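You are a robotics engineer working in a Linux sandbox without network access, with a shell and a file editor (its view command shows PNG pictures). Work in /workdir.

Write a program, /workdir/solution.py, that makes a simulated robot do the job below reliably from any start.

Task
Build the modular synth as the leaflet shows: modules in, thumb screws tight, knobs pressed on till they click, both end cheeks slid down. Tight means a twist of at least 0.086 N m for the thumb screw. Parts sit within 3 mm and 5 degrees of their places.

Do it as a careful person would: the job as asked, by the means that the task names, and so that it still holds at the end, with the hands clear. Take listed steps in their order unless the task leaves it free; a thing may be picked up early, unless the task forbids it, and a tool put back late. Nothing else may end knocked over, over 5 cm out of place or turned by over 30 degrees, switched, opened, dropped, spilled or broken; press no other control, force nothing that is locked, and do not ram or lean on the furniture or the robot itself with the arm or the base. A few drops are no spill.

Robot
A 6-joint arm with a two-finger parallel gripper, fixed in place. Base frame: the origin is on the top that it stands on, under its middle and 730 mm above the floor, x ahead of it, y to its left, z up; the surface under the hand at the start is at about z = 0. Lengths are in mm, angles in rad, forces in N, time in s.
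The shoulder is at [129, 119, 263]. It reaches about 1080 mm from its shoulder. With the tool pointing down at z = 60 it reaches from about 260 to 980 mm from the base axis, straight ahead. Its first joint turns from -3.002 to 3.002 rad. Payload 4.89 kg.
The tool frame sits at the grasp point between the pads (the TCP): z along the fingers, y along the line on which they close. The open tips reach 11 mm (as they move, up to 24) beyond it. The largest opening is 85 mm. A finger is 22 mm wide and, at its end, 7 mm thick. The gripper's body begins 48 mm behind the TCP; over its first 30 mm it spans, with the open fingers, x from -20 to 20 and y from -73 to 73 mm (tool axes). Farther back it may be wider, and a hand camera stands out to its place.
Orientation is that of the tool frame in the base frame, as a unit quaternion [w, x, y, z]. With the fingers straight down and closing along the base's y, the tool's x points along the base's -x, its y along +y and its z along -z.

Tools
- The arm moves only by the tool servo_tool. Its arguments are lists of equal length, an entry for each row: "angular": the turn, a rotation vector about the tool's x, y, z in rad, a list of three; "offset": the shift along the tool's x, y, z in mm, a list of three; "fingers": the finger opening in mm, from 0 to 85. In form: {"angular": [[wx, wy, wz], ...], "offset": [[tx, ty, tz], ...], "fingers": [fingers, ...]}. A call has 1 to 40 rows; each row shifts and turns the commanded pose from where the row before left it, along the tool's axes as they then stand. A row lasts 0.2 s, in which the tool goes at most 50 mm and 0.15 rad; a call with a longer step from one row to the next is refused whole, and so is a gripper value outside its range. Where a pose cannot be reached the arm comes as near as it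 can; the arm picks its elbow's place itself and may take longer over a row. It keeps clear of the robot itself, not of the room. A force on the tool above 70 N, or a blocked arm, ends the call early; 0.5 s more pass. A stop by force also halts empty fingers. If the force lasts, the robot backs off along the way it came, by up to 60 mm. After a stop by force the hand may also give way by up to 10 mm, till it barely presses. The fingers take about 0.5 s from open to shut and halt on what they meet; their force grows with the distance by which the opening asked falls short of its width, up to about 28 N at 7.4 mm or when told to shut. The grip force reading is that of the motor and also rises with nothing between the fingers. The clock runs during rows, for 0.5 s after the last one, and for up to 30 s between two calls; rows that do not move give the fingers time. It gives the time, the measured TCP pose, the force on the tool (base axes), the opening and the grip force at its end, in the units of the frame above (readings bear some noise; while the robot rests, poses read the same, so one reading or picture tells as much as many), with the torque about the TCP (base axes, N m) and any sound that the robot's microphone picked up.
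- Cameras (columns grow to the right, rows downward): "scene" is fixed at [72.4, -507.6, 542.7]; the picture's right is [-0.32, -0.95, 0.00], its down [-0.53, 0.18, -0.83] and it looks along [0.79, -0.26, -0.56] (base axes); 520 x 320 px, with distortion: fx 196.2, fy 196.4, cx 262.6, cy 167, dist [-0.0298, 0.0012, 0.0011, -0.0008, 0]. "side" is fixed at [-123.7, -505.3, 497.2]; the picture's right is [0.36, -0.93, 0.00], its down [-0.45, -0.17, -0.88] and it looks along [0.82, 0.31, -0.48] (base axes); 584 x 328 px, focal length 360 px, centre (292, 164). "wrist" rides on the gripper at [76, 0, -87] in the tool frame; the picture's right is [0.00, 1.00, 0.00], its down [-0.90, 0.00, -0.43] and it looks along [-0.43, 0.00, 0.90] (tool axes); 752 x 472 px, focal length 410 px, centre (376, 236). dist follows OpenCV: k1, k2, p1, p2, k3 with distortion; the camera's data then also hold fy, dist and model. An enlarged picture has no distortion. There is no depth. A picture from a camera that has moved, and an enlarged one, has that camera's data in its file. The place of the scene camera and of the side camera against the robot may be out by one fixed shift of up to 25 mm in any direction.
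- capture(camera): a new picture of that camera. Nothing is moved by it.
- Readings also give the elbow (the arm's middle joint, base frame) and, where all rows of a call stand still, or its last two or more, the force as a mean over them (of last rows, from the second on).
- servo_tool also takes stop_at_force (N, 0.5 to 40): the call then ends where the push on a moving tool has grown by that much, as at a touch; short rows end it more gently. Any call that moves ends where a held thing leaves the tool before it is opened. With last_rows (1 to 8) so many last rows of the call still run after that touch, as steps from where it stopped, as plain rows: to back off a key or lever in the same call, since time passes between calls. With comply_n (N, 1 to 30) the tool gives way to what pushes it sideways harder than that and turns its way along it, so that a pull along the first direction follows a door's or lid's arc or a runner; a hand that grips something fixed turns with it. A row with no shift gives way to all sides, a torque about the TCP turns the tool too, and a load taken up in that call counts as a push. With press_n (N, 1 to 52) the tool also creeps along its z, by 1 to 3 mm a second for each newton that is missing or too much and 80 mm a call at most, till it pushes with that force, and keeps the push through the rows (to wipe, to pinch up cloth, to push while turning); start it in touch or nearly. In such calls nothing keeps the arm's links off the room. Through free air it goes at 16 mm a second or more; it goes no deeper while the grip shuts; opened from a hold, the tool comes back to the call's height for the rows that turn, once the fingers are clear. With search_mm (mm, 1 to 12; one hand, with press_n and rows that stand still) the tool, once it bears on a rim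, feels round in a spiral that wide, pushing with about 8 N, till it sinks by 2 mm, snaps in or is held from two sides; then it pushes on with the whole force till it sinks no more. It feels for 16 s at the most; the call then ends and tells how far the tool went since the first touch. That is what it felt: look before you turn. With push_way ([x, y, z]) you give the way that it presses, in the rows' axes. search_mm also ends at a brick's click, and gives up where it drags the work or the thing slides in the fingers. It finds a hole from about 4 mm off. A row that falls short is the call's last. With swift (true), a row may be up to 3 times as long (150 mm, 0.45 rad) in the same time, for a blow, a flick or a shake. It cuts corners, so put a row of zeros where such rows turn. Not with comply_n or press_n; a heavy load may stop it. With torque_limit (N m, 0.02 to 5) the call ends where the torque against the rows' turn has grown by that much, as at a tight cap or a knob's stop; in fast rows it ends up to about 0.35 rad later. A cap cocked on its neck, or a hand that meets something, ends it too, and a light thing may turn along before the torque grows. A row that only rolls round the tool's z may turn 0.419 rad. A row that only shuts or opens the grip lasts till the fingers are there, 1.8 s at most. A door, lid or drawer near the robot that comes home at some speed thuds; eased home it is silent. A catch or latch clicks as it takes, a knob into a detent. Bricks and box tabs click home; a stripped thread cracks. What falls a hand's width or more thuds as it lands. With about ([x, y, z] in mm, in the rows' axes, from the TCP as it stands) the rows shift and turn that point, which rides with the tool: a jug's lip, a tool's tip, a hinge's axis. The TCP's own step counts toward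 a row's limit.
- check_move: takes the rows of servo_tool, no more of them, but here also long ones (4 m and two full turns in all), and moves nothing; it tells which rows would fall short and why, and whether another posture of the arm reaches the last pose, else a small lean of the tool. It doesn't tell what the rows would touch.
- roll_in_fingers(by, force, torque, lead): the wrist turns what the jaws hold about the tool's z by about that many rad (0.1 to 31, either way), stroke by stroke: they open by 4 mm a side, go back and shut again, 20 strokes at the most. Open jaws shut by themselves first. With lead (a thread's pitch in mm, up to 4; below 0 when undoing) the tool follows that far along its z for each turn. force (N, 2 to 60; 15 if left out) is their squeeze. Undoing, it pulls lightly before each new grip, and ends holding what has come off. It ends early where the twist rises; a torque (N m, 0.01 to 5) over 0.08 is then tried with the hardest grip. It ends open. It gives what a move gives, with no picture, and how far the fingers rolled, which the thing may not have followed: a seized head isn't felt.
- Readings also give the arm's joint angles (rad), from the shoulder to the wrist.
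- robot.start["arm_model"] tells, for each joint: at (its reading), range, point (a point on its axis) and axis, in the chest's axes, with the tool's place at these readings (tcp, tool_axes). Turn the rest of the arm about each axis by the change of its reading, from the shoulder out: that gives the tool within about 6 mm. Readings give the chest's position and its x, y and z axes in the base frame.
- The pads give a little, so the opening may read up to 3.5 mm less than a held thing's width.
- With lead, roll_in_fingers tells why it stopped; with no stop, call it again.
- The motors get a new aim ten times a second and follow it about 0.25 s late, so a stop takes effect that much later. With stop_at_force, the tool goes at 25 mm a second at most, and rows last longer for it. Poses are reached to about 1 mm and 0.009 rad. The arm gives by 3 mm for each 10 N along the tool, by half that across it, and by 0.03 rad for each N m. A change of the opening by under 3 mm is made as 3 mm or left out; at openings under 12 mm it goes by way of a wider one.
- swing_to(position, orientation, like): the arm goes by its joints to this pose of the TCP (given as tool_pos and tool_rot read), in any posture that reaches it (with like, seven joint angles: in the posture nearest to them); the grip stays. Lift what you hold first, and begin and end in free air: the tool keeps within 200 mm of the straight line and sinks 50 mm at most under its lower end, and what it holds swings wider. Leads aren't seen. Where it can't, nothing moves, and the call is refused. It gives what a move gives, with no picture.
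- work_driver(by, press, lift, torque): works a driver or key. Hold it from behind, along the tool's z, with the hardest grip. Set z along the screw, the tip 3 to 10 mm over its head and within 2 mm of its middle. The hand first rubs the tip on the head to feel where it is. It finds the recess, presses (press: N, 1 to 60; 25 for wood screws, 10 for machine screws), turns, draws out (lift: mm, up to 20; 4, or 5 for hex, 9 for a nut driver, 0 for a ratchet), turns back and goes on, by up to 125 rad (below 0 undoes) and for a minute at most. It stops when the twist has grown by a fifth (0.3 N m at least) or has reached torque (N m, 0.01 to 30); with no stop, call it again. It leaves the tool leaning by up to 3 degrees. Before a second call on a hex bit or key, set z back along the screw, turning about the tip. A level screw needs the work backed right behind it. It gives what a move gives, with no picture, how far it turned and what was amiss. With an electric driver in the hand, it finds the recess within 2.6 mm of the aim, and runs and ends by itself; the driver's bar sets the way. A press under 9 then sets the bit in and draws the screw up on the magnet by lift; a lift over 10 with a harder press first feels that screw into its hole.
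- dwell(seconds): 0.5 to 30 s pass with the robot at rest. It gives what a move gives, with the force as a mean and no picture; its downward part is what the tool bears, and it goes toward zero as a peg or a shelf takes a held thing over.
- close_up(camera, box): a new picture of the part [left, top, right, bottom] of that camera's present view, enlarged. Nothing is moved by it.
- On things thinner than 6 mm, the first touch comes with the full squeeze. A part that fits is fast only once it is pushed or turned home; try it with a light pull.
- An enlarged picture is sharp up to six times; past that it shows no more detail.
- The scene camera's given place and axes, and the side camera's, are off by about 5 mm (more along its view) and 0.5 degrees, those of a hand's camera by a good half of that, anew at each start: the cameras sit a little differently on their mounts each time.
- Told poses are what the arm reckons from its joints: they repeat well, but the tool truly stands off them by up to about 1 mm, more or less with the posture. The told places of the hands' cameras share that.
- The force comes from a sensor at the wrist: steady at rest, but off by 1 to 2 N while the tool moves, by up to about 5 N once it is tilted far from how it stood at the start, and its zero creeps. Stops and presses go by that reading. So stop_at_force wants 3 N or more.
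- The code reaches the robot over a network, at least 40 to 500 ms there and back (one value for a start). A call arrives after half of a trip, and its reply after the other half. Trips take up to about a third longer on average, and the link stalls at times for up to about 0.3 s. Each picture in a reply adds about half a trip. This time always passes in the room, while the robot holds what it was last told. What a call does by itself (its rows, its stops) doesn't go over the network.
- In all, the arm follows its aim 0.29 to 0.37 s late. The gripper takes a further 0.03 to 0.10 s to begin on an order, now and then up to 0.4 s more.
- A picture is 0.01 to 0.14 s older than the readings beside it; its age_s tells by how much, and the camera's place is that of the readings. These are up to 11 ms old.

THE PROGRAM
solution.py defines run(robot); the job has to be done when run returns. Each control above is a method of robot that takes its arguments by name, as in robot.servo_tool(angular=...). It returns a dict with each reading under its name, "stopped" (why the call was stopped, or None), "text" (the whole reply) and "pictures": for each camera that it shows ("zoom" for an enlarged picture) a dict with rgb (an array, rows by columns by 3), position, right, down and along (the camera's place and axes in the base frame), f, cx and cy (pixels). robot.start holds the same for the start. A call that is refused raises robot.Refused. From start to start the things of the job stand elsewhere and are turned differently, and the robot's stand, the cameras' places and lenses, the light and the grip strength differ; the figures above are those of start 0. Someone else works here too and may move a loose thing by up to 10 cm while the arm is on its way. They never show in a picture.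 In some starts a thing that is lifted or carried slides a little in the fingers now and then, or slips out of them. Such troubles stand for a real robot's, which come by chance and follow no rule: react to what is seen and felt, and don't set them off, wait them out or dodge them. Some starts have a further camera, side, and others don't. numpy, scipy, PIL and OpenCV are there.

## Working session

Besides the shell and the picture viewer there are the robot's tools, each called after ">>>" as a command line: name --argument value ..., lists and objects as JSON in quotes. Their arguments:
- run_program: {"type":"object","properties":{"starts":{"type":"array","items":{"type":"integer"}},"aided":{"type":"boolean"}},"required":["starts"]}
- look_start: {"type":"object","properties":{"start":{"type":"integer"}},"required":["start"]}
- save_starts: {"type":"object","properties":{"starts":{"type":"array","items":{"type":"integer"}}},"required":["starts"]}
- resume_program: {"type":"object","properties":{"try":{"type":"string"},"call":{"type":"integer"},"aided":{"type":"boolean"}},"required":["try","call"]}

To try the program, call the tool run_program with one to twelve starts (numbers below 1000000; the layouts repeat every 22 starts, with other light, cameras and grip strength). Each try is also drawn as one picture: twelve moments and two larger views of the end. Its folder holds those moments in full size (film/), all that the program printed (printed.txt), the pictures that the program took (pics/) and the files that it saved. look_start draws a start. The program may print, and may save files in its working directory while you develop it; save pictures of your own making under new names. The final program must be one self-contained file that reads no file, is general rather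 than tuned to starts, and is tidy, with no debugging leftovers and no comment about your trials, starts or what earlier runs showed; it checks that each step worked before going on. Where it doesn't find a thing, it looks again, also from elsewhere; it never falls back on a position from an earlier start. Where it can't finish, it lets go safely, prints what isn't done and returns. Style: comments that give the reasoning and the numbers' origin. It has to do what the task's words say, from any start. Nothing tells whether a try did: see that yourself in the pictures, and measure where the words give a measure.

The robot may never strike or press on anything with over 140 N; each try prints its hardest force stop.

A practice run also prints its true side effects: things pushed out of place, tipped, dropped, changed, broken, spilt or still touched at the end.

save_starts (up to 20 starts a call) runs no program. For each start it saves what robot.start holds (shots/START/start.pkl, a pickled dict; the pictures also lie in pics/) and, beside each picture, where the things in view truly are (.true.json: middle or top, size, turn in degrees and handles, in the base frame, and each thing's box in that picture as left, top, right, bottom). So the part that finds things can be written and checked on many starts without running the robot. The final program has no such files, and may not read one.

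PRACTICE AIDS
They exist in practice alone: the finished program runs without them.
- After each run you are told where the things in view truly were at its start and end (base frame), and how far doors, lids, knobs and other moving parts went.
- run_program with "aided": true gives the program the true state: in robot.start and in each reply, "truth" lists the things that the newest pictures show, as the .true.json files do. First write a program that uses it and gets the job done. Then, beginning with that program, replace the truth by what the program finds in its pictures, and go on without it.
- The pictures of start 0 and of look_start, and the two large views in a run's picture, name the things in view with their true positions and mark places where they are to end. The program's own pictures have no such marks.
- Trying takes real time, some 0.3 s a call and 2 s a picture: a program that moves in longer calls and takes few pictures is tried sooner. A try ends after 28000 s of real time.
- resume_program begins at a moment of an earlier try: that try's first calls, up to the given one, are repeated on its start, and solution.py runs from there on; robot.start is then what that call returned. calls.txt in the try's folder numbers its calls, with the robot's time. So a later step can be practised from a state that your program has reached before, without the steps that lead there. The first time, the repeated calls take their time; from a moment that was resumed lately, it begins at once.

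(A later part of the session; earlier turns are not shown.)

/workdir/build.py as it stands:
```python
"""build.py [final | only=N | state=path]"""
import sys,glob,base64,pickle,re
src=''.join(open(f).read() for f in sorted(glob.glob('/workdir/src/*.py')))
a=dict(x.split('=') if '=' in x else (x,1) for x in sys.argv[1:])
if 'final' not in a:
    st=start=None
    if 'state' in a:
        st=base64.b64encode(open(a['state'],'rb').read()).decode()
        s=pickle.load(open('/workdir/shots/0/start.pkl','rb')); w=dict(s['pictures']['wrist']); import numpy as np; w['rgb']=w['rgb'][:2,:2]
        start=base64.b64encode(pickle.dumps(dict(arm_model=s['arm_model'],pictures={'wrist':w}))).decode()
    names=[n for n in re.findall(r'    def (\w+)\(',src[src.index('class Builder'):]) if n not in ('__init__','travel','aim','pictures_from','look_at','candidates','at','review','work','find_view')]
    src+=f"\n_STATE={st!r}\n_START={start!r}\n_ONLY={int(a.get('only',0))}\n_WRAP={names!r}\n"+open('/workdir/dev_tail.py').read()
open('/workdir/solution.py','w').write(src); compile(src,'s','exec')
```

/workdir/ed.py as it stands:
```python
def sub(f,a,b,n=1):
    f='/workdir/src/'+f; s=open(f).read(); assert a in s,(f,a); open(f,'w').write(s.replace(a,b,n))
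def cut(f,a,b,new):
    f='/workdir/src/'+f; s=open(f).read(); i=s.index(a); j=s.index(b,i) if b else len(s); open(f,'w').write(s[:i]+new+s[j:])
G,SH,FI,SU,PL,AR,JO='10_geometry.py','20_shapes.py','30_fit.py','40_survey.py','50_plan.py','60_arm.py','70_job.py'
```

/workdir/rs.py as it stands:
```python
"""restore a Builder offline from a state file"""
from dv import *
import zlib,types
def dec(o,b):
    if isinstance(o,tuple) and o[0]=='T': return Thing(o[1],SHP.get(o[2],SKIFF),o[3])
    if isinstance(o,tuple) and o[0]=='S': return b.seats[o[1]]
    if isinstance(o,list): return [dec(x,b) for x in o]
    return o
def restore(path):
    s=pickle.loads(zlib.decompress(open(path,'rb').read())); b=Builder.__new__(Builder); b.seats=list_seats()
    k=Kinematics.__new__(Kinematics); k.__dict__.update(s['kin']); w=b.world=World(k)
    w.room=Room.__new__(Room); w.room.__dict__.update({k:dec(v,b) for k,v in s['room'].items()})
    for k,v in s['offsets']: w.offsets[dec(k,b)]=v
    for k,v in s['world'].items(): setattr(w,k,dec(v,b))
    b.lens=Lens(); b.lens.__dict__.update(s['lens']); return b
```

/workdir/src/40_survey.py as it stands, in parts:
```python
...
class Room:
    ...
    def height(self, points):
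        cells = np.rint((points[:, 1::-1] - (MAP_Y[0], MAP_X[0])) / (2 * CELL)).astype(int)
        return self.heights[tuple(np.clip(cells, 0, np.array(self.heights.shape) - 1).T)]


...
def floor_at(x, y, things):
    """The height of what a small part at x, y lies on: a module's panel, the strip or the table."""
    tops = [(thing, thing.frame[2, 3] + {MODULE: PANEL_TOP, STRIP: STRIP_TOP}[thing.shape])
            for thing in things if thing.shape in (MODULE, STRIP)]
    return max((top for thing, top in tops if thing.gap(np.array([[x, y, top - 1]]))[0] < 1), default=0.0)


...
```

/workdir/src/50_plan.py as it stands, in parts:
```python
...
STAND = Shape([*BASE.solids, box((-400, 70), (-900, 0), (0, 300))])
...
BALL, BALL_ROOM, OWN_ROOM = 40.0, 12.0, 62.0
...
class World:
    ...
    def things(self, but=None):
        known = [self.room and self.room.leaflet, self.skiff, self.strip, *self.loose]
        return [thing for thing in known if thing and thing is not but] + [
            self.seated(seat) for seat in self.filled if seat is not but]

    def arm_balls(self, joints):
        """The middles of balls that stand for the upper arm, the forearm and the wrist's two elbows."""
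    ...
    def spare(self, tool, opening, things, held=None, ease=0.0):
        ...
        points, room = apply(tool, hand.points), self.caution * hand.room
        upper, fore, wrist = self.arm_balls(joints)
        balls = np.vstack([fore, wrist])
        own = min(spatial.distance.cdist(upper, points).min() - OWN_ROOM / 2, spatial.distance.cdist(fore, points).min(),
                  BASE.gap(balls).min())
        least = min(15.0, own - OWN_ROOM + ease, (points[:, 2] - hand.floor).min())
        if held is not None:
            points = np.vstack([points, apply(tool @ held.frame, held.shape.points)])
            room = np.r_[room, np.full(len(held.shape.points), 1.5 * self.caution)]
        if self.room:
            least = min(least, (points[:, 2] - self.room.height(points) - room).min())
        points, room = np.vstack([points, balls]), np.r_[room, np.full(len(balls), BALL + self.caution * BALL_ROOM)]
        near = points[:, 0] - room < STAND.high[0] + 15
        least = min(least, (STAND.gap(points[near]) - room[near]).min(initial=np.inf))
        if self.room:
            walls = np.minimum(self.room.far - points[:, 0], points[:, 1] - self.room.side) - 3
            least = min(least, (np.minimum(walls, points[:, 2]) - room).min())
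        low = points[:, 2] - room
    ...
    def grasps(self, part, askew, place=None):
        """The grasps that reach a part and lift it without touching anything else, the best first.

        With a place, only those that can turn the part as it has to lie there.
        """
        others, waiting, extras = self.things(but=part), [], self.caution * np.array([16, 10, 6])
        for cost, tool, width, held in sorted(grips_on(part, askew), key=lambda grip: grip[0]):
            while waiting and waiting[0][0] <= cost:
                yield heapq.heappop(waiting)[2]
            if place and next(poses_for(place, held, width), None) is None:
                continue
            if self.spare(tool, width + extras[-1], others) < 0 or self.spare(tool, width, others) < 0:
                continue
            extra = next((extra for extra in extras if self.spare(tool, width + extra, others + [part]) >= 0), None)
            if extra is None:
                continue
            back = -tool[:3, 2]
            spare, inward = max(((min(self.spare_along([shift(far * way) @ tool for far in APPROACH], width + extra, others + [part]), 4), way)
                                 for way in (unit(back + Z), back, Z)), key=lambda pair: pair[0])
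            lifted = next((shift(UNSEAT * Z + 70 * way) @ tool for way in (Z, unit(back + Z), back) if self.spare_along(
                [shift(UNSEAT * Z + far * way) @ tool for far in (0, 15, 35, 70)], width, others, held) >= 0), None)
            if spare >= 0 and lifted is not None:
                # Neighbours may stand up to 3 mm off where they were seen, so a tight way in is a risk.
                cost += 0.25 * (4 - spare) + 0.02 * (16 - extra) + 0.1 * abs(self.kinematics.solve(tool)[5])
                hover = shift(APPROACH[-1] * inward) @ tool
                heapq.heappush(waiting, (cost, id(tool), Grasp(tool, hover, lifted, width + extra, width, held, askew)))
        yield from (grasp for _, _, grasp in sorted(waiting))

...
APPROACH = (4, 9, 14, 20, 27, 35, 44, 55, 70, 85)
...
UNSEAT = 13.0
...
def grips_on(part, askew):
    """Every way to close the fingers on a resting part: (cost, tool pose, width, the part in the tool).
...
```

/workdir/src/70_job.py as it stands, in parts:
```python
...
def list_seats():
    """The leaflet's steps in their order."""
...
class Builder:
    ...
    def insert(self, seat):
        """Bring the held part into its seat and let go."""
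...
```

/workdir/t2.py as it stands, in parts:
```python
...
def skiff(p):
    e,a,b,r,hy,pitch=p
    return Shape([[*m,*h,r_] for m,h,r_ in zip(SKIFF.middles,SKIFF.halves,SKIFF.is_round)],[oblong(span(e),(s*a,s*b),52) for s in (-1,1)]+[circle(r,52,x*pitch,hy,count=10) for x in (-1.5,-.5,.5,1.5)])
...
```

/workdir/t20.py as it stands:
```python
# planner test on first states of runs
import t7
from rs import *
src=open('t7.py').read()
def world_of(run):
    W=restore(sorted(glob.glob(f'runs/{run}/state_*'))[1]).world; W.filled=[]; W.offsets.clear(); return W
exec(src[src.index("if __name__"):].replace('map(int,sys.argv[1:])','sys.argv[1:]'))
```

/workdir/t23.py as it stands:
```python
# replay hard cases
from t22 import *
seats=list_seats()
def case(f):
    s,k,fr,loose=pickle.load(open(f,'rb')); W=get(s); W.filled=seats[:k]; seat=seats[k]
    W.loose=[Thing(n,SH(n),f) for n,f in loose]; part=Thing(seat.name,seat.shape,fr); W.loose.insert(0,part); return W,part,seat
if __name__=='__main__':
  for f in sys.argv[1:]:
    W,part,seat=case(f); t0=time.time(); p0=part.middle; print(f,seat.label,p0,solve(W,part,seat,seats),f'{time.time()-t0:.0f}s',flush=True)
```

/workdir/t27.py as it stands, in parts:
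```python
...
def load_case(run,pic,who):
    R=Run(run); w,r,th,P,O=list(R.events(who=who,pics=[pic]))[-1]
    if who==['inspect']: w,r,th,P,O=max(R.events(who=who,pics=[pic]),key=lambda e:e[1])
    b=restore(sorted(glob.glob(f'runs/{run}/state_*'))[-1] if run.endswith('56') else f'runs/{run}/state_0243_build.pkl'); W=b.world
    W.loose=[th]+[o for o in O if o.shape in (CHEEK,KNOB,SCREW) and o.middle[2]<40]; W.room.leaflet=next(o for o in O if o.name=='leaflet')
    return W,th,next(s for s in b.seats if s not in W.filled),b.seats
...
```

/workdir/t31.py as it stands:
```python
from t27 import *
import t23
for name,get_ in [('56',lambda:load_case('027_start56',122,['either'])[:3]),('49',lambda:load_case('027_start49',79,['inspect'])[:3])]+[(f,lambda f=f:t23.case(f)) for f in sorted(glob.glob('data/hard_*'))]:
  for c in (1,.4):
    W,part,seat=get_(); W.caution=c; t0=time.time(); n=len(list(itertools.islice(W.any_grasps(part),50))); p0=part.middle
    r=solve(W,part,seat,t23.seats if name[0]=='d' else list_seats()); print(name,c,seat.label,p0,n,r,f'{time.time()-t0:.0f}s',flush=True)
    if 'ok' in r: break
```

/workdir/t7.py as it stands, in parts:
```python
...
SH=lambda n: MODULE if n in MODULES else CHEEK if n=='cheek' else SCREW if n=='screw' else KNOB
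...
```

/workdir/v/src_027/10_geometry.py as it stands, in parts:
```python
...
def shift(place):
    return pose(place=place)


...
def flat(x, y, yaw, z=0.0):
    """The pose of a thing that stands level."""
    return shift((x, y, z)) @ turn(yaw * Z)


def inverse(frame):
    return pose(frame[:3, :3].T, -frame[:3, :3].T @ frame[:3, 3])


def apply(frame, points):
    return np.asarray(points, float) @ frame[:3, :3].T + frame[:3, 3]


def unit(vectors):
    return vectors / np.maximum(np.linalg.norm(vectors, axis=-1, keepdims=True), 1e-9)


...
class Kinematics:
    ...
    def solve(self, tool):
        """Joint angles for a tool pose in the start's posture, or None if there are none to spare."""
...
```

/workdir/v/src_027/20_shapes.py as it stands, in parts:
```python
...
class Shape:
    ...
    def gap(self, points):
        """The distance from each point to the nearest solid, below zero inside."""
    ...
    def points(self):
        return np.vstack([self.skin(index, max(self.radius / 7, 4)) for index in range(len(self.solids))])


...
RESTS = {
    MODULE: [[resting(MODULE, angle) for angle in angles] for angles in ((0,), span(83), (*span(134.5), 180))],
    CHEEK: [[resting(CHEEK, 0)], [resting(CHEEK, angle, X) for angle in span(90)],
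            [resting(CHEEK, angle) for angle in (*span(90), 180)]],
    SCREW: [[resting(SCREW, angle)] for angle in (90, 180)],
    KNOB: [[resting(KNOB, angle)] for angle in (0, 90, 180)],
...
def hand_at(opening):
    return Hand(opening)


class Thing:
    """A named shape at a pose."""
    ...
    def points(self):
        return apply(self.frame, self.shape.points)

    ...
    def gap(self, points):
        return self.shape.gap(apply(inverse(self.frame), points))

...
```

```bash
cd /workdir; cat > t32.py <<'E'
from t27 import *
import t23
def why(W,tool,width,things,held=None):
    j=W.kinematics.solve(tool)
    if j is None: return (-99,'reach')
    h=hand_at(round(width)); pts=apply(tool,h.points); u,f,w=W.arm_balls(j); b=np.vstack([f,w]); room=h.room*W.caution; B=BALL+W.caution*BALL_ROOM; r=[]
    if held is not None: pts=np.vstack([pts,apply(tool@held.frame,held.shape.points)]); room=np.r_[room,np.full(len(held.shape.points),1.5*W.caution)]
    for L in things:
        g=L.gap(pts)-room; gb=L.gap(b)-B; i=g.argmin(); r+=[(g.min(),f'{L.name} hand {h.points[i] if i<len(h.points) else "held"}'),(gb.min(),f'{L.name} ball {gb.argmin()}')]
    g=pts[:,2]-W.room.height(pts)-room
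    r+=[((pts[:len(h.floor),2]-h.floor).min(),'floor'),(g.min(),f'clutter {pts[g.argmin()]}'),((pts[:,1]-W.room.side-3-room).min(),'side hand'),((b[:,1]-W.room.side-3-B).min(),'side ball'),((W.room.far-pts[:,0]-3-room).min(),'far hand'),((W.room.far-b[:,0]-3-B).min(),'far ball'),((STAND.gap(b)-B).min(),'stand')]
    return min(r)
if __name__=='__main__':
 for name,get_ in [('56',lambda:load_case('027_start56',122,['either'])[:3]),('49',lambda:load_case('027_start49',79,['inspect'])[:3])]:
    W,part,seat=get_(); W.caution=.4; others=W.things(but=part); res=[]
    for askew in (0,1):
        for cost,tool,width,held in grips_on(part,askew):
            if W.kinematics.solve(tool) is not None: res.append((min(why(W,tool,width+2.4,others),why(W,tool,width,others)),tool,width,held))
    res.sort(key=lambda r:-r[0][0]); print(name,sum(r[0][0]>=0 for r in res))
    for r,tool,width,held in res[:8]:
        back=-tool[:3,2]
        print(' ',r,width,tool[:3,2],'part',why(W,tool,width+2.4,[part]),'in',max(min(why(W,shift(far*way)@tool,width+2.4,others+[part]) for far in APPROACH) for way in (unit(back+Z),back,Z)),'lift',max(min(why(W,shift(UNSEAT*Z+far*way)@tool,width,others,held) for far in (0,15,35,70)) for way in (unit(back+Z),back,Z)))
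E
./py t32.py | sed 's/np.float64//g; s/\(\.[0-9]\)[0-9]*/\1/g'
```

```text
56 2
  ((0.5), 'leaflet hand [ 99.  13. -83.]') 17 [ 0.1  -0.0 -0.9] part ((-0.7), 'blue knob hand [ 2.2   9.5  14.4]') in ((-0.6), 'blue knob hand [ 2.2   9.5  19.1]') lift ((-0.0), 'leaflet hand held')
  ((0.3), 'leaflet hand [-56. -20. -82.]') 17 [ 0.1  -0.0 -0.9] part ((-0.7), 'blue knob hand [-2.2  -9.5  14.4]') in ((-0.6), 'blue knob hand [-2.2  -9.5  19.1]') lift ((-0.0), 'leaflet hand held')
  ((-0.6), 'leaflet hand [-11.    15.5    5.1]') 17 [ 0.2  -0.3 -0.9] part ((-1.1), 'blue knob hand [-2.2   9.5  23.8]') in ((-2.2), 'leaflet hand [-11.   -13.    19.1]') lift ((-2.2), 'leaflet hand [-11.    8.5  19.2]')
  ((-0.6), 'leaflet hand [ 11.   -15.5    5.1]') 17 [ 0.2  -0.3 -0.9] part ((-1.1), 'blue knob hand [ 2.2  -9.5  23.8]') in ((-2.2), 'leaflet hand [11.   13.   19.1]') lift ((-2.2), 'leaflet hand [11.  -8.5 19.2]')
  ((-0.9), 'stand') 17 [ 0.2  -0.2 -0.9] part ((-1.0), 'blue knob hand [ 6.6   9.5  23.8]') in ((-2.2), 'leaflet hand [-11.    -9.5   19.1]') lift ((-2.0), 'leaflet hand [-11.    15.5   14.5]')
  ((-0.9), 'stand') 17 [ 0.2  -0.2 -0.9] part ((-1.0), 'blue knob hand [-6.6  -9.5  23.8]') in ((-2.2), 'leaflet hand [11.    9.5  19.1]') lift ((-2.0), 'leaflet hand [ 11.   -15.5   14.5]')
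  ((-1.1), 'stand') 17 [ 0.2 -0.   -0.9] part ((-1.1), 'stand') in ((-1.9), 'leaflet hand [-11.    13.    23.8]') lift ((-1.9), 'leaflet hand held')
  ((-1.1), 'stand') 17 [ 0.2 -0.   -0.9] part ((-1.1), 'stand') in ((-1.9), 'leaflet hand [ 11.   -13.    23.8]') lift ((-1.9), 'leaflet hand held')
49 4
  ((1.9), 'floor') 24 [ 0.0 -0.3 -0.9] part ((-2.6), 'screw hand [-2.2  13.   23.4]') in ((-1.1), 'screw hand [-2.2  13.   23.4]') lift ((5.3), 'leaflet hand [ 31.6 -21.0 -78.  ]')
  ((1.7), 'leaflet hand [ 26.8 -26.8 -78.  ]') 24 [ 0.0 -0.4 -0.9] part ((-2.1), 'screw hand [ 2.2  13.   23.4]') in ((-2.1), 'screw hand [ 2.2  13.   23.4]') lift ((-1.1), 'leaflet hand [ 14. -65. -85.]')
  ((1.7), 'leaflet hand [-26.8  26.8 -78.  ]') 24 [ 0.0 -0.4 -0.9] part ((-2.1), 'screw hand [ -2.2  -13.    23.4]') in ((-2.1), 'screw hand [ -2.2  -13.    23.4]') lift ((-1.1), 'leaflet hand [-14.  65. -85.]')
  ((1.2), 'leaflet hand [-36.  20. -82.]') 24 [ 0.0 -0.3 -0.9] part ((-2.6), 'screw hand [  2.2  -13.    23.4]') in ((-1.1), 'screw hand [  2.2  -13.    23.4]') lift ((5.3), 'leaflet hand [-31.6  21.0 -78.  ]')
  ((-1.2), 'leaflet hand [ 14.   -49.6 -58.0]') 16 [-0.0 -0.5 -0.8] part ((-0.2), 'screw hand [ 2.2   9.   23.8]') in ((-2.6), 'leaflet hand [ 14.   -64.2 -31.1]') lift ((-2.8), 'leaflet hand [ 14.   -64.   -44.5]')
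  ((-1.2), 'leaflet hand [-14.    49.6 -58.0]') 16 [-0.0 -0.5 -0.8] part ((-0.2), 'screw hand [-2.2  -9.   23.8]') in ((-2.6), 'leaflet hand [-14.    64.2 -31.1]') lift ((-2.8), 'leaflet hand [-14.    64.   -44.5]')
  ((-1.8), 'leaflet hand [ 20.  -40.  -70.5]') 24 [ 0.1 -0.5 -0.8] part ((-2.3), 'screw hand [ 6.6  13.   23.4]') in ((-3.4), 'leaflet hand [ 14.   -65.2 -71.6]') lift ((-3.1), 'leaflet hand [ 14.   -50.   -71.6]')
  ((-2.0), 'cheek hand [ -56.  -20. -126.]') 16 [-0.0 -0.8 -0.5] part ((0.5), 'floor') in ((-3.1), 'leaflet hand [  0.    64.2 -31.1]') lift ((-3.3), 'leaflet hand [-14.    49.5  -31.0]')
```

```bash
cd /workdir; cat > /tmp/e.py <<'E'
from ed import *
sub(PL,'''            room = np.r_[room, np.full(len(held.shape.points), 1.5 * self.caution)]
''','''            # A part that lies against something may slide along it as it is lifted.
            room = np.r_[room, np.full(len(held.shape.points), -0.7)]
''')
sub(PL,'self.caution * np.array([16, 10, 6])','(16, 10, 6, 6 * self.caution)')
E
./py /tmp/e.py; ./py t31.py
```

```text
56 1 front blue knob [ 343.01 -480.7     9.32] 0 FAIL 17s
56 0.4 front blue knob [ 343.01 -480.7     9.32] 2 a>>ok 15s
49 1 thumb screw of the amplifier [ 871.04 -537.86    7.9 ] 0 FAIL 5s
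49 0.4 thumb screw of the amplifier [ 871.04 -537.86    7.9 ] 2 a>ok 4s
data/hard_10_1_1.pkl 1 thumb screw of the oscillator [ 719.65 -312.53    7.9 ] 6 a>ok 14s
data/hard_1_1_0.pkl 1 front red knob [ 938.36 -509.18    8.5 ] 0 FAIL 3s
data/hard_1_1_0.pkl 0.4 front red knob [ 938.36 -509.18    8.5 ] 0 FAIL 3s
data/hard_3_1_3.pkl 1 left cheek [ 887.65 -626.68   28.  ] 0 FAIL 1s
data/hard_3_1_3.pkl 0.4 left cheek [ 887.65 -626.68   28.  ] 0 FAIL 1s
data/hard_4_1_3.pkl 1 thumb screw of the filter [ 619.55 -169.16    7.9 ] 6 a>ok 26s
data/hard_5_1_1.pkl 1 thumb screw of the amplifier [ 794.28 -588.61    7.9 ] 0 FAIL 4s
data/hard_5_1_1.pkl 0.4 thumb screw of the amplifier [ 794.28 -588.61    7.9 ] 0 FAIL 4s
```

```bash
cd /workdir; cat > t33.py <<'E'
from t22 import *
seats=list_seats()
b=restore('runs/027_start50/state_0271_build.pkl'); W=b.world; seats=b.seats; seat=seats[7]; W.loose=[p for p in W.loose if p.name!='screw']
rng=np.random.default_rng(1); sk=W.skiff.frame; n=0
while n<int(sys.argv[1]):
    name=rng.choice(['screw','red knob']); shape=SH(name); rest=RESTS[shape][rng.integers(len(RESTS[shape]))][0]
    k=7 if name=='screw' else int(rng.integers(8,16)); W.filled=seats[:k]; seat=seats[k]; name=seat.name
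    x,y,_=apply(sk,(rng.uniform(-100,100),rng.uniform(-60,60),0)); loose=list(W.loose); W.loose=[p for p in loose if p.name!=name]
    part=Thing(name,shape,flat(x,y,rng.uniform(0,6.3),floor_at(x,y,W.things()))@rest)
    gap=min(o.gap(part.points[part.points[:,2]>55.5]).min() for o in W.things())
    if 0<gap<3:
        n+=1; W.loose.insert(0,part); t0=time.time(); p0=apply(inverse(sk),part.middle); st=part.stage; f0=part.frame; W.caution=1; r=solve(W,part,seat,seats)
        if 'FAIL' in r: W.caution=.4; r+=' '+solve(W,part,seat,seats)
        print(seat.label,p0,st,r,f'{time.time()-t0:.0f}s',flush=True)
    W.loose=loose
E
(./py t33.py 14 > /tmp/o1.txt 2>&1; ./py t20.py 027_start45 027_start46 027_start47 027_start48 027_start49 027_start50 >> /tmp/o1.txt 2>&1) & ./py t7.py 0 1 2 3 4 5 6 7 8 9 10 11 12 > /tmp/o2.txt 2>&1; wait; cat /tmp/o1.txt /tmp/o2.txt
```

```text
thumb screw of the amplifier [ 90.05 -42.47  66.06] 1 >ok 3s
thumb screw of the amplifier [-19.92  42.52  61.76] 0 a>ok 7s
rear red knob [50.71  4.71 63.32] 1 a>ok 3s
thumb screw of the amplifier [ 2.27 56.61 61.72] 0 ok 0s
thumb screw of the amplifier [  3.17 -45.87  66.04] 1 >ok 2s
thumb screw of the amplifier [-53.45  40.72  61.74] 0 ok 0s
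thumb screw of the amplifier [ 57.37 -36.78  66.01] 1 >ok 4s
thumb screw of the amplifier [-80.25  38.68  61.76] 0 a>ok 6s
front yellow knob [83.77 39.44 62.37] 0 ok 0s
thumb screw of the amplifier [ 38.22 -38.34  66.04] 1 >ok 4s
thumb screw of the amplifier [ 14.12 -36.36  62.02] 0 ok 0s
front blue knob [-8.91 10.69 63.29] 1 a>a>ok 14s
thumb screw of the amplifier [-45.32 -17.05  61.95] 0 >ok 5s
thumb screw of the amplifier [-0.29 39.66 61.74] 0 ok 0s
027_start45 osc:none fil:37a>0 env:0 amp:0 scr:45 scr:35>45 scr:12e>45 scr:54 red:0 red:40a>0(4s) yel:0 yel:0 blu:0 blu:0 whi:0 whi:0 che:0 che:24 19
027_start46 osc:none fil:54 env:6 amp:0 scr:35>54 scr:45 scr:45 scr:14ae>54(4s) red:0 red:0 yel:0 yel:0 blu:0 blu:0 whi:36a>0(5s) whi:0 che:0 che:0 20
027_start47 osc:none fil:24 env:0 amp:0 scr:6>54 scr:24>54 scr:35>54 scr:45 red:0 red:0 yel:35 yel:0 blu:6 blu:0 whi:45 whi:0 che:45a>0 che:0 15
027_start48 osc:none fil:0 env:0 amp:0 scr:35>54 scr:54 scr:35>54 scr:37a>54 red:0 red:0 yel:24 yel:0 blu:24 blu:0 whi:0 whi:0 che:0 che:0 14
027_start49 osc:none fil:7a>6(4s) env:0 amp:0 scr:54>45 scr:45 scr:24>45 scr:24ae>45 red:0 red:24 yel:12 yel:0 blu:0 blu:0 whi:0 whi:0 che:6 che:0 18
027_start50 osc:none fil:35a>24 env:35a>6 amp:0 scr:24>54 scr:12>54 scr:12>54 scr:24e>54 red:0 red:35 yel:0 yel:0 blu:0 blu:0 whi:0 whi:0 che:0 che:0 22
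0 osc:0 fil:6 env:0 amp:0 scr:54 scr:12e>54 scr:45>54 scr:35>54 red:0 red:6 yel:0 yel:0 blu:6 blu:25a>0(5s) whi:24 whi:0 che:0 che:0 19
1 osc:0 fil:37a>0 env:0 amp:0 scr:35>45 scr:45 scr:24e>45 scr:54 red:0 red:40a>0(5s) yel:0 yel:0 blu:0 blu:0 whi:0 whi:0 che:0 che:24 21
2 osc:0 fil:54 env:6 amp:0 scr:6ae>45(5s) scr:45 scr:35>45 scr:45 red:0 red:0 yel:0 yel:0 blu:0 blu:0 whi:36a>0(5s) whi:0 che:0 che:0 21
3 osc:0 fil:24 env:0 amp:0 scr:35>54 scr:45 scr:6>45 scr:24>54 red:0 red:0 yel:0 yel:35 blu:6 blu:0 whi:45 whi:0 che:45a>0 che:0 14
4 osc:0 fil:0 env:0 amp:0 scr:54 scr:35>54 scr:35>54 scr:45a>54 red:0 red:0 yel:24 yel:0 blu:24 blu:0 whi:0 whi:0 che:0 che:0 14
5 osc:0 fil:45a>45 env:0 amp:0 scr:54>45 scr:45 scr:24>45 scr:24ae>45 red:0 red:24 yel:0 yel:12 blu:0 blu:0 whi:0 whi:0 che:6 che:0 18
6 osc:0 fil:35a>24 env:35a>6 amp:0 scr:24>54 scr:24e>54 scr:12>54 scr:12>54 red:35 red:0 yel:0 yel:0 blu:0 blu:0 whi:0 whi:0 che:0 che:0 23
7 osc:0 fil:0 env:0 amp:0 scr:35a>54 scr:45 scr:45 scr:24>54 red:0 red:37a>0(4s) yel:0 yel:0 blu:0 blu:12 whi:0 whi:0 che:12 che:0 18
8 osc:0 fil:12 env:0 amp:0 scr:24>45 scr:54 scr:24>45 scr:24>45 red:0 red:35 yel:12 yel:0 blu:0 blu:0 whi:0 whi:0 che:0 che:0 13
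9 osc:0 fil:0 env:45a>0 amp:0 scr:0 scr:35>45 scr:45>45 scr:45>45 red:6 red:6 yel:0 yel:24 blu:6 blu:0 whi:0 whi:6 che:0 che:0 16
10 osc:0 fil:24 env:0 amp:35 scr:0 scr:45>54 scr:54>54 scr:12e>54 red:0 red:0 yel:0 yel:35 blu:0 blu:0 whi:0 whi:0 che:0 che:0 17
11 osc:0 fil:0 env:12 amp:0 scr:54 scr:24>45 scr:54>45 scr:35e>45 red:0 red:24 yel:0 yel:0 blu:24 blu:6 whi:0 whi:24 che:0 che:0 15
12 osc:0 fil:0 env:45a>0 amp:0 scr:6>54 scr:54 scr:54 scr:35>54 red:24 red:0 yel:0 yel:0 blu:12 blu:6 whi:24 whi:0 che:0 che:0 15
```

```bash
cd /workdir; python build.py state=runs/027_start50/state_0271_build.pkl only=8; sed -n '289,293p' runs/027_start50/calls.txt | cut -c1-150; grep -n '!!!' runs/027_start56/log.txt | head -5; ls runs/027_start56/state*
```

```text
289 1194.1 s servo_tool
290 1202.3 s servo_tool
291 1206.2 s servo_tool
292 1208.7 s servo_tool
293 1209.0 s capture
909: 373 p110   1519     !!! Lost the blue knob left the fingers
939: 398 p122   1571    !!! Lost no blue knob was found that the hand can get at
968: 421 p133   1629    !!! Lost no blue knob was found that the hand can get at
998: 446 p145   1692    !!! Lost no blue knob was found that the hand can get at
1028: 471 p157   1756    !!! Lost no blue knob was found that the hand can get at
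runs/027_start56/state_0000_build.pkl
runs/027_start56/state_0049_build.pkl
runs/027_start56/state_0067_build.pkl
runs/027_start56/state_0096_build.pkl
runs/027_start56/state_0114_build.pkl
runs/027_start56/state_0141_build.pkl
runs/027_start56/state_0168_build.pkl
runs/027_start56/state_0207_build.pkl
runs/027_start56/state_0246_build.pkl
runs/027_start56/state_0270_build.pkl
runs/027_start56/state_0294_build.pkl
runs/027_start56/state_0318_build.pkl
runs/027_start56/state_0342_build.pkl
runs/027_start56/state_0366_build.pkl
```

>>> resume_program --try "027_start50" --call 291 --aided true

```text
start 50: the program ran to its end; ended at 1511 s after 64 calls; force stops 0; side effects: none; picture: runs/028_start50/film.png
truly, at the start (base frame, mm): synth skiff middle [540.0, -285.0, 30.0], turned -179.0 degrees; oscillator module middle [361.0, -251.0, 24.0], turned 169.0 degrees; filter module middle [933.0, -334.0, 24.0], turned 8.0 degrees; envelope module middle [260.0, -276.0, 24.0], turned 164.0 degrees; amplifier module middle [769.0, -280.0, 24.0], turned 100.0 degrees; wooden end cheek middle [802.0, -448.0, 28.0], turned -90.0 degrees; wooden end cheek middle [335.0, -438.0, 28.0], turned -90.0 degrees; thumb screw middle [804.0, -366.0, 8.0], turned -128.0 degrees; thumb screw middle [760.0, -410.0, 8.0], turned -98.0 degrees; thumb screw middle [357.0, -500.0, 8.0], turned -92.0 degrees; thumb screw middle [423.0, -548.0, 8.0], turned -102.0 degrees; red knob middle [790.0, -209.0, 9.0], turned -52.0 degrees; red knob middle [179.0, -438.0, 9.0], turned 140.0 degrees; yellow knob middle [787.0, -49.0, 9.0], turned -72.0 degrees; yellow knob middle [546.0, -139.0, 9.0], turned 124.0 degrees; blue knob middle [861.0, -368.0, 9.0], turned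 133.0 degrees
truly, at the end (base frame, mm): synth skiff middle [540.0, -284.0, 30.0], turned -180.0 degrees; oscillator module middle [617.0, -284.0, 50.0], turned -180.0 degrees; filter module middle [566.0, -284.0, 50.0], turned -180.0 degrees; envelope module middle [514.0, -285.0, 50.0], turned -180.0 degrees; amplifier module middle [462.0, -285.0, 50.0], turned -180.0 degrees; wooden end cheek middle [802.0, -448.0, 28.0], turned -90.0 degrees; wooden end cheek middle [335.0, -438.0, 28.0], turned -90.0 degrees; thumb screw middle [514.0, -344.0, 56.0], turned -138.0 degrees; thumb screw middle [463.0, -344.0, 56.0], turned -158.0 degrees; thumb screw middle [617.0, -343.0, 56.0], turned -116.0 degrees; thumb screw middle [565.0, -343.0, 56.0], turned -92.0 degrees; red knob middle [790.0, -209.0, 9.0], turned -52.0 degrees; red knob middle [179.0, -438.0, 9.0], turned 140.0 degrees; yellow knob middle [787.0, -49.0, 9.0], turned -72.0 degrees; yellow knob middle [546.0, -139.0, 9.0], turned 124.0 degrees; blue knob middle [861.0, -368.0, 9.0], turned 133.0 degrees
thumb screw of the amplifier: no screw was found that the hand can get at
The synth is built.
calls 64 pics 21 t 1511 real 588 cpu 20 from 00:20
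```

```bash
cd /workdir; for r in runs/02[0-7]_*; do [ -f $r/log.txt ] && grep -B1 'left the fingers' $r/log.txt | grep '~' | sed "s|^|$(basename $r) |" | awk '{print}' | sed -e 's/  */ /g' | cut -c1-95 > /tmp/l1; grep 'left the fingers' $r/log.txt 2>/dev/null | sed 's/.*Lost the //; s/ left.*//' > /tmp/l2; sk=$(grep -m1 ' lens ' $r/log.txt 2>/dev/null | sed 's/.*<skiff//; s/>.*//'); paste /tmp/l2 /tmp/l1 | grep -v 'screw\|knob' | sed "s/\$/ SK $sk/"; done; cat runs/02[347]_*/log.txt | grep '!!!' | sed 's/.*!!! //; s/[0-9]\+/N/g' | sed -E 's/(oscillator|filter|envelope|amplifier)/M/; s/(red|yellow|blue|white) knob/knob/' | sort | uniq -c | sort -rn
```

```text
envelope	022_start13 74 p29 174 ~servo n9 f -> [315.3, -391.5, 139.6] w0.0 F[0.1, -0.1, -0.6] stopped in SK  [ 677.3 -168.5   26.2] yaw 88.9
filter	022_start15 57 p23 141 ~servo n9 f -> [731.1, -174.2, 157.8] w0.0 F[-0.6, -0.1, 0.3] stopped in SK  [ 634.3 -126.1   26.3] yaw 176.8
envelope	022_start16 75 p29 137 ~servo n11 f -> [413.2, -265.0, 155.2] w0.0 F[1.8, -0.3, -1.0] stopped i SK  [ 626.6 -199.4   26.3] yaw -101.3
envelope	022_start16 104 p41 190 ~servo n9 f -> [452.0, -251.5, 161.2] w0.0 F[1.5, -0.6, 0.9] stopped in SK  [ 626.6 -199.4   26.3] yaw -101.3
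amplifier	022_start18 92 p35 241 ~servo n9 f -> [870.3, -290.3, 139.0] w0.0 F[0.1, -0.4, -0.3] stopped in SK  [ 610.8 -233.9   26.7] yaw -179.9
cheek	024_start27 534 p164 1804 ~servo n9 f -> [352.0, -393.2, 141.5] w0.0 F[0.4, -0.1, -0.9] stopped SK  [ 636.2 -117.6   25.9] yaw 27.5
filter	024_start28 57 p23 145 ~servo n28 f -> [639.3, -48.4, 88.3] w0.0 F[0.2, -3.7, -1.1] stopped in  SK  [ 540.3 -285.    26.2] yaw -179.2
oscillator	024_start37 38 p17 88 ~servo n9 f -> [359.4, -149.0, 137.9] w0.0 F[0.2, 0.2, -0.4] stopped in r SK  [ 635.6 -125.6   26.2] yaw 176.6
oscillator	024_start37 127 p53 341 ~servo n9 f -> [620.3, 39.9, 138.6] w0.0 F[-0.5, 0.4, -0.7] stopped in  SK  [ 635.6 -125.6   26.2] yaw 176.6
cheek	024_start42 437 p130 1508 ~servo n22 f -> [696.6, -90.2, 131.8] w0.0 F[3.0, 0.8, -0.6] stopped  SK  [ 571.8 -229.5   25.4] yaw -178.5
envelope	027_start53 74 p29 167 ~servo n9 f -> [241.2, -190.2, 132.5] w0.0 F[0.4, 0.0, -0.1] stopped in  SK  [ 586.5 -145.4   26.5] yaw -101.1
envelope	027_start53 141 p54 341 ~servo n9 f -> [756.8, -53.6, 117.2] w0.0 F[-0.5, -0.7, 0.0] stopped in SK  [ 586.5 -145.4   26.5] yaw -101.1
     39 Lost no screw was found that the hand can get at
     13 Lost the screw left the fingers
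     13 Lost the hand met something on its way to the screw
     12 Lost no knob was found that the hand can get at
     10 Lost the fingers closed to N mm on the M, not to N
      6 Trouble the thumb screw of the M does not go in
      6 Lost no cheek was found that the hand can get at
      5 Lost the M left the fingers
      4 Trouble giving up on the thumb screw of the M
      4 Lost the knob left the fingers
      4 Blocked there is no free way for the arm
      2 Trouble the screw's tip met something -N mm above the panel
      2 Trouble the screw's tip does not find the panel
      2 Lost the cheek left the fingers
      1 Trouble giving up on the front knob
      1 Lost the screw is no longer where it was
      1 Lost the fingers closed to N mm on the screw, not to N
      1 Lost the fingers closed to N mm on the knob, not to N
      1 Lost no M was found that the hand can get at
```

```bash
cd /workdir; awk 'length>120 {print FILENAME":"FNR": "length}' src/*.py | wc -l; awk 'length>130 {print FILENAME":"FNR": "length}' src/*.py | wc -l; awk 'length>140 {print FILENAME":"FNR": "length}' src/*.py | wc -l
```

```text
47
17
6
```

```bash
cd /workdir; awk 'length>120 {print FILENAME":"FNR":"$0}' src/*.py | cut -c5- 
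```

```text
20_shapes.py:135:    under=[oblong(span(21.7), span(49.7), z) for z in (0.3, PANEL_TOP - PANEL_THICK)] + [oblong(span(5.7), span(10.7), 47.2)]
20_shapes.py:195:    [box(span(LEAFLET_HALF), (-4, 0), (0, LEAFLET_LENGTH)), box(span(LEAFLET_HALF - 20), (-100, 0), (0, LEAFLET_LENGTH))],
30_fit.py:118:            self.places = self.steps + step * (after - before) / np.where(is_peak, 4 * plain - 2 * (before + after), np.inf)
30_fit.py:214:    x, y, z, *abouts = twists_along(pose(np.c_[ahead, closing, np.cross(ahead, closing)]), (1.2, 1.0, 1.0), (0.006, 0.02, 0.006))
30_fit.py:222:    swung = [fit(thing.at(twisted(thing.frame, pads, turns * step)), [picture], [], [x, 7 * z, step, y / 2], pads) for turns in range(-2, 3)]
40_survey.py:66:        self.open = [~np.any([picture.silhouette(blind, 4) for blind in picture.blinds], axis=0) for picture in pictures]
40_survey.py:83:        images = [picture.likeness(COLOURS[name]) for picture in self.pictures] if name else [1 - wood for wood in self.wood]
40_survey.py:101:                                             in zip(picture.size, picture.centre)]), np.ones(mask.shape)]) @ picture.camera[:3, :3].T
40_survey.py:112:        guesses = [Thing("leaflet", LEAFLET, flat(x + aside, self.side + LEAFLET_FOOT, 0) @ turn(LEAFLET_LEAN * X)) for aside in (-70, 0, 70)]
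40_survey.py:117:        survey.strike(Thing("foot", Shape([box(span(LEAFLET_HALF), (-LEAFLET_FOOT, 0), (0, 2))]), leaflet.frame @ turn(-LEAFLET_LEAN * X)), 4)
40_survey.py:146:        points = (thing.middle + steps[:, None, None] * across + steps[:, None] * np.cross(sight, across)).reshape(-1, 3)
40_survey.py:203:    holes = [other.frame @ shift((along, 0, STRIP_TOP - 10)) for other in others if other.shape is STRIP for along in STRIP_HOLES]
40_survey.py:226:        fits.append([fit_resting(end, [picture], others, 2) for end in (seen, *(turned_round(seen, axis) for axis in axes))])
40_survey.py:229:    return max(((merit(end, [picture], others), end) for end, picture in zip(chosen, pictures)), key=lambda pair: pair[0])
40_survey.py:243:    shape, z, halves = {"cheek": (CHEEK, 35, (8, 69)), "strip": (STRIP, 18, (100, 18))}.get(name, (MODULE, 28, (25, 64)))
40_survey.py:274:    """Screws and knobs that have fallen onto the panels. The printed rings have their colours, so only sure ones count."""
40_survey.py:294:        worth, part = max(upright, find_toppled(survey, upright[1].name, others + [part for _, part in found]), key=lambda pair: pair[0])
50_plan.py:97:        if joints is None or any(distance(tool, bad) < 20 and np.linalg.norm(turn_between(tool, bad)) < 0.2 for bad in self.barred):
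50_plan.py:103:        own = min(spatial.distance.cdist(upper, points).min() - OWN_ROOM / 2, spatial.distance.cdist(fore, points).min(),
50_plan.py:140:            if all(distance(*pair) < step and np.linalg.norm(turn_between(*pair)) < 0.14 for pair in zip(poses, poses[1:])):
50_plan.py:227:            spare, inward = max(((min(self.spare_along([shift(far * way) @ tool for far in APPROACH], width + extra, others + [part]), 4), way)
50_plan.py:266:        gaps = {other: other.gap(part.points).min() for other in self.loose if other is not part and other.name != "clutter"}
50_plan.py:282:        worth = room - 0.15 * np.abs(np.hypot(points[:, 0], points[:, 1]) - 620) + np.minimum(0.1 * edgeward, -0.3 * edgeward)
50_plan.py:306:                return all(self.direct_grasp(part.at(twisted(part.frame, part.bulk, side * slip)), place) for side in (-1, 1))
50_plan.py:322:        moves = (move for stage in range(len(RESTS[part.shape]))[:part.stage + 1] for move in self.moves(part, stage, spots, 12))
50_plan.py:323:        return next((move for move in moves if distance(move[1].frame, part.frame) > 12 and self.leads_on(part, place, move[1])), None)
50_plan.py:385:            lowest = min(apply(tool, held.points)[:, 2].min(), *((apply(tool, hand.points)[:, 2] - hand.floor).min() for hand in hands))
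50_plan.py:396:    points, across = apply(part.frame, part.shape.points[abs(part.shape.points[:, 1]) < PAD_HALF + 1]), unit(np.cross(part.frame[:3, 1], Z))
50_plan.py:400:    middle = part.middle + ((aside.min() + aside.max()) / 2 - part.middle @ across) * across + (height - part.middle[2]) * Z
50_plan.py:417:        slants = [*itertools.product(swivels, rolls, [0]), *itertools.product(swivels, [0], (4.5, -4.5, 8, -8) * is_round)][1:]
50_plan.py:437:            square = twisted(square, middle, np.r_[0, 0, 0, np.cross(square[:3, 1], across) * (square[:3, 1] @ across) * (axis is not None)])
50_plan.py:440:            price = cost + 0.1 * (depths[0] - depth) + 0.2 * max(-pitch, 0) + abs(pitch - 0.9 * (part.shape is SCREW and not upright))
50_plan.py:450:                yield price + (abs(swivel) + 3 * abs(roll) + 3 * abs(aside)) / 15, tool, width, part.at(inverse(shifted) @ part.frame)
60_arm.py:44:        self.aimed = self.tool @ shift(np.clip(ahead[:3, 3], -0.6, 0.6)) @ turn(np.clip(turn_between(pose(), ahead), -0.005, 0.005))
70_job.py:23:    modules = [Seat(f"{name} module", name, MODULE, flat(x, 0, 0, MODULE_SEATED), None, [(0, 59 - MODULE_SEATED), (0, 0)])
70_job.py:26:    screws = [Seat(f"thumb screw of the {module.name}", "screw", SCREW, flat(x, HOLE_Y, 0, panel - 10), module, [(0, 10), (0, 5.5)])
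70_job.py:123:            arm.lens.table = np.nanmedian([picture.sample(middle, picture.tints) for picture in pictures], axis=(0, 1, 2))
70_job.py:154:        pictures = self.pictures_from((aimed_at(top, outward + yaw, pitch, away) for yaw, pitch, away in SKIFF_VIEWS), skiff)
70_job.py:173:            pictures = [self.look_at(part, lambda sight: min(side * sight @ part.frame[:3, 0], 0.6)) for side in (-1, 1)]
70_job.py:180:                               for x, y, _ in (part.bulk, colour_middle(name, part.bulk, pictures[0]))), key=lambda pair: pair[0])
70_job.py:216:                if not any(self.inspect(other) and self.bring_nearer(other) for part in blocked for other in self.world.blockers(part, place)):
70_job.py:242:        if arm.along(between(correction @ grasp.hover, tool, 0.5), tool, step=5, touch=TOUCH) and distance(arm.tool, tool) > 2.5:
70_job.py:248:            self.back_out(grasp, f"the fingers closed to {arm.width:.0f} mm on the {part.name}, not to {grasp.width:.0f}")
70_job.py:338:        stops = [self.aim(seat, (x + miss[0], miss[1], z)) for x, z in [(outward, meets + 3), *seat.way[:-1], (0, last or -2)]]
70_job.py:395:        poses = [shift(point) @ downward(yaw, pitch) @ shift(-tip_depth(opening) * Z) for pitch in (0, -0.15, -0.3) for yaw in yaws]
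70_job.py:397:        free = [tool for tool in poses if world.spare_along([shift(up * Z) @ tool for up in (3, 15, rise)], opening, things) >= 0]
70_job.py:491:        pictures = [self.look_at(world.assembly, lambda sight: min(side * sight @ across, 0.3), 330) for side in (-1, 1)]
```

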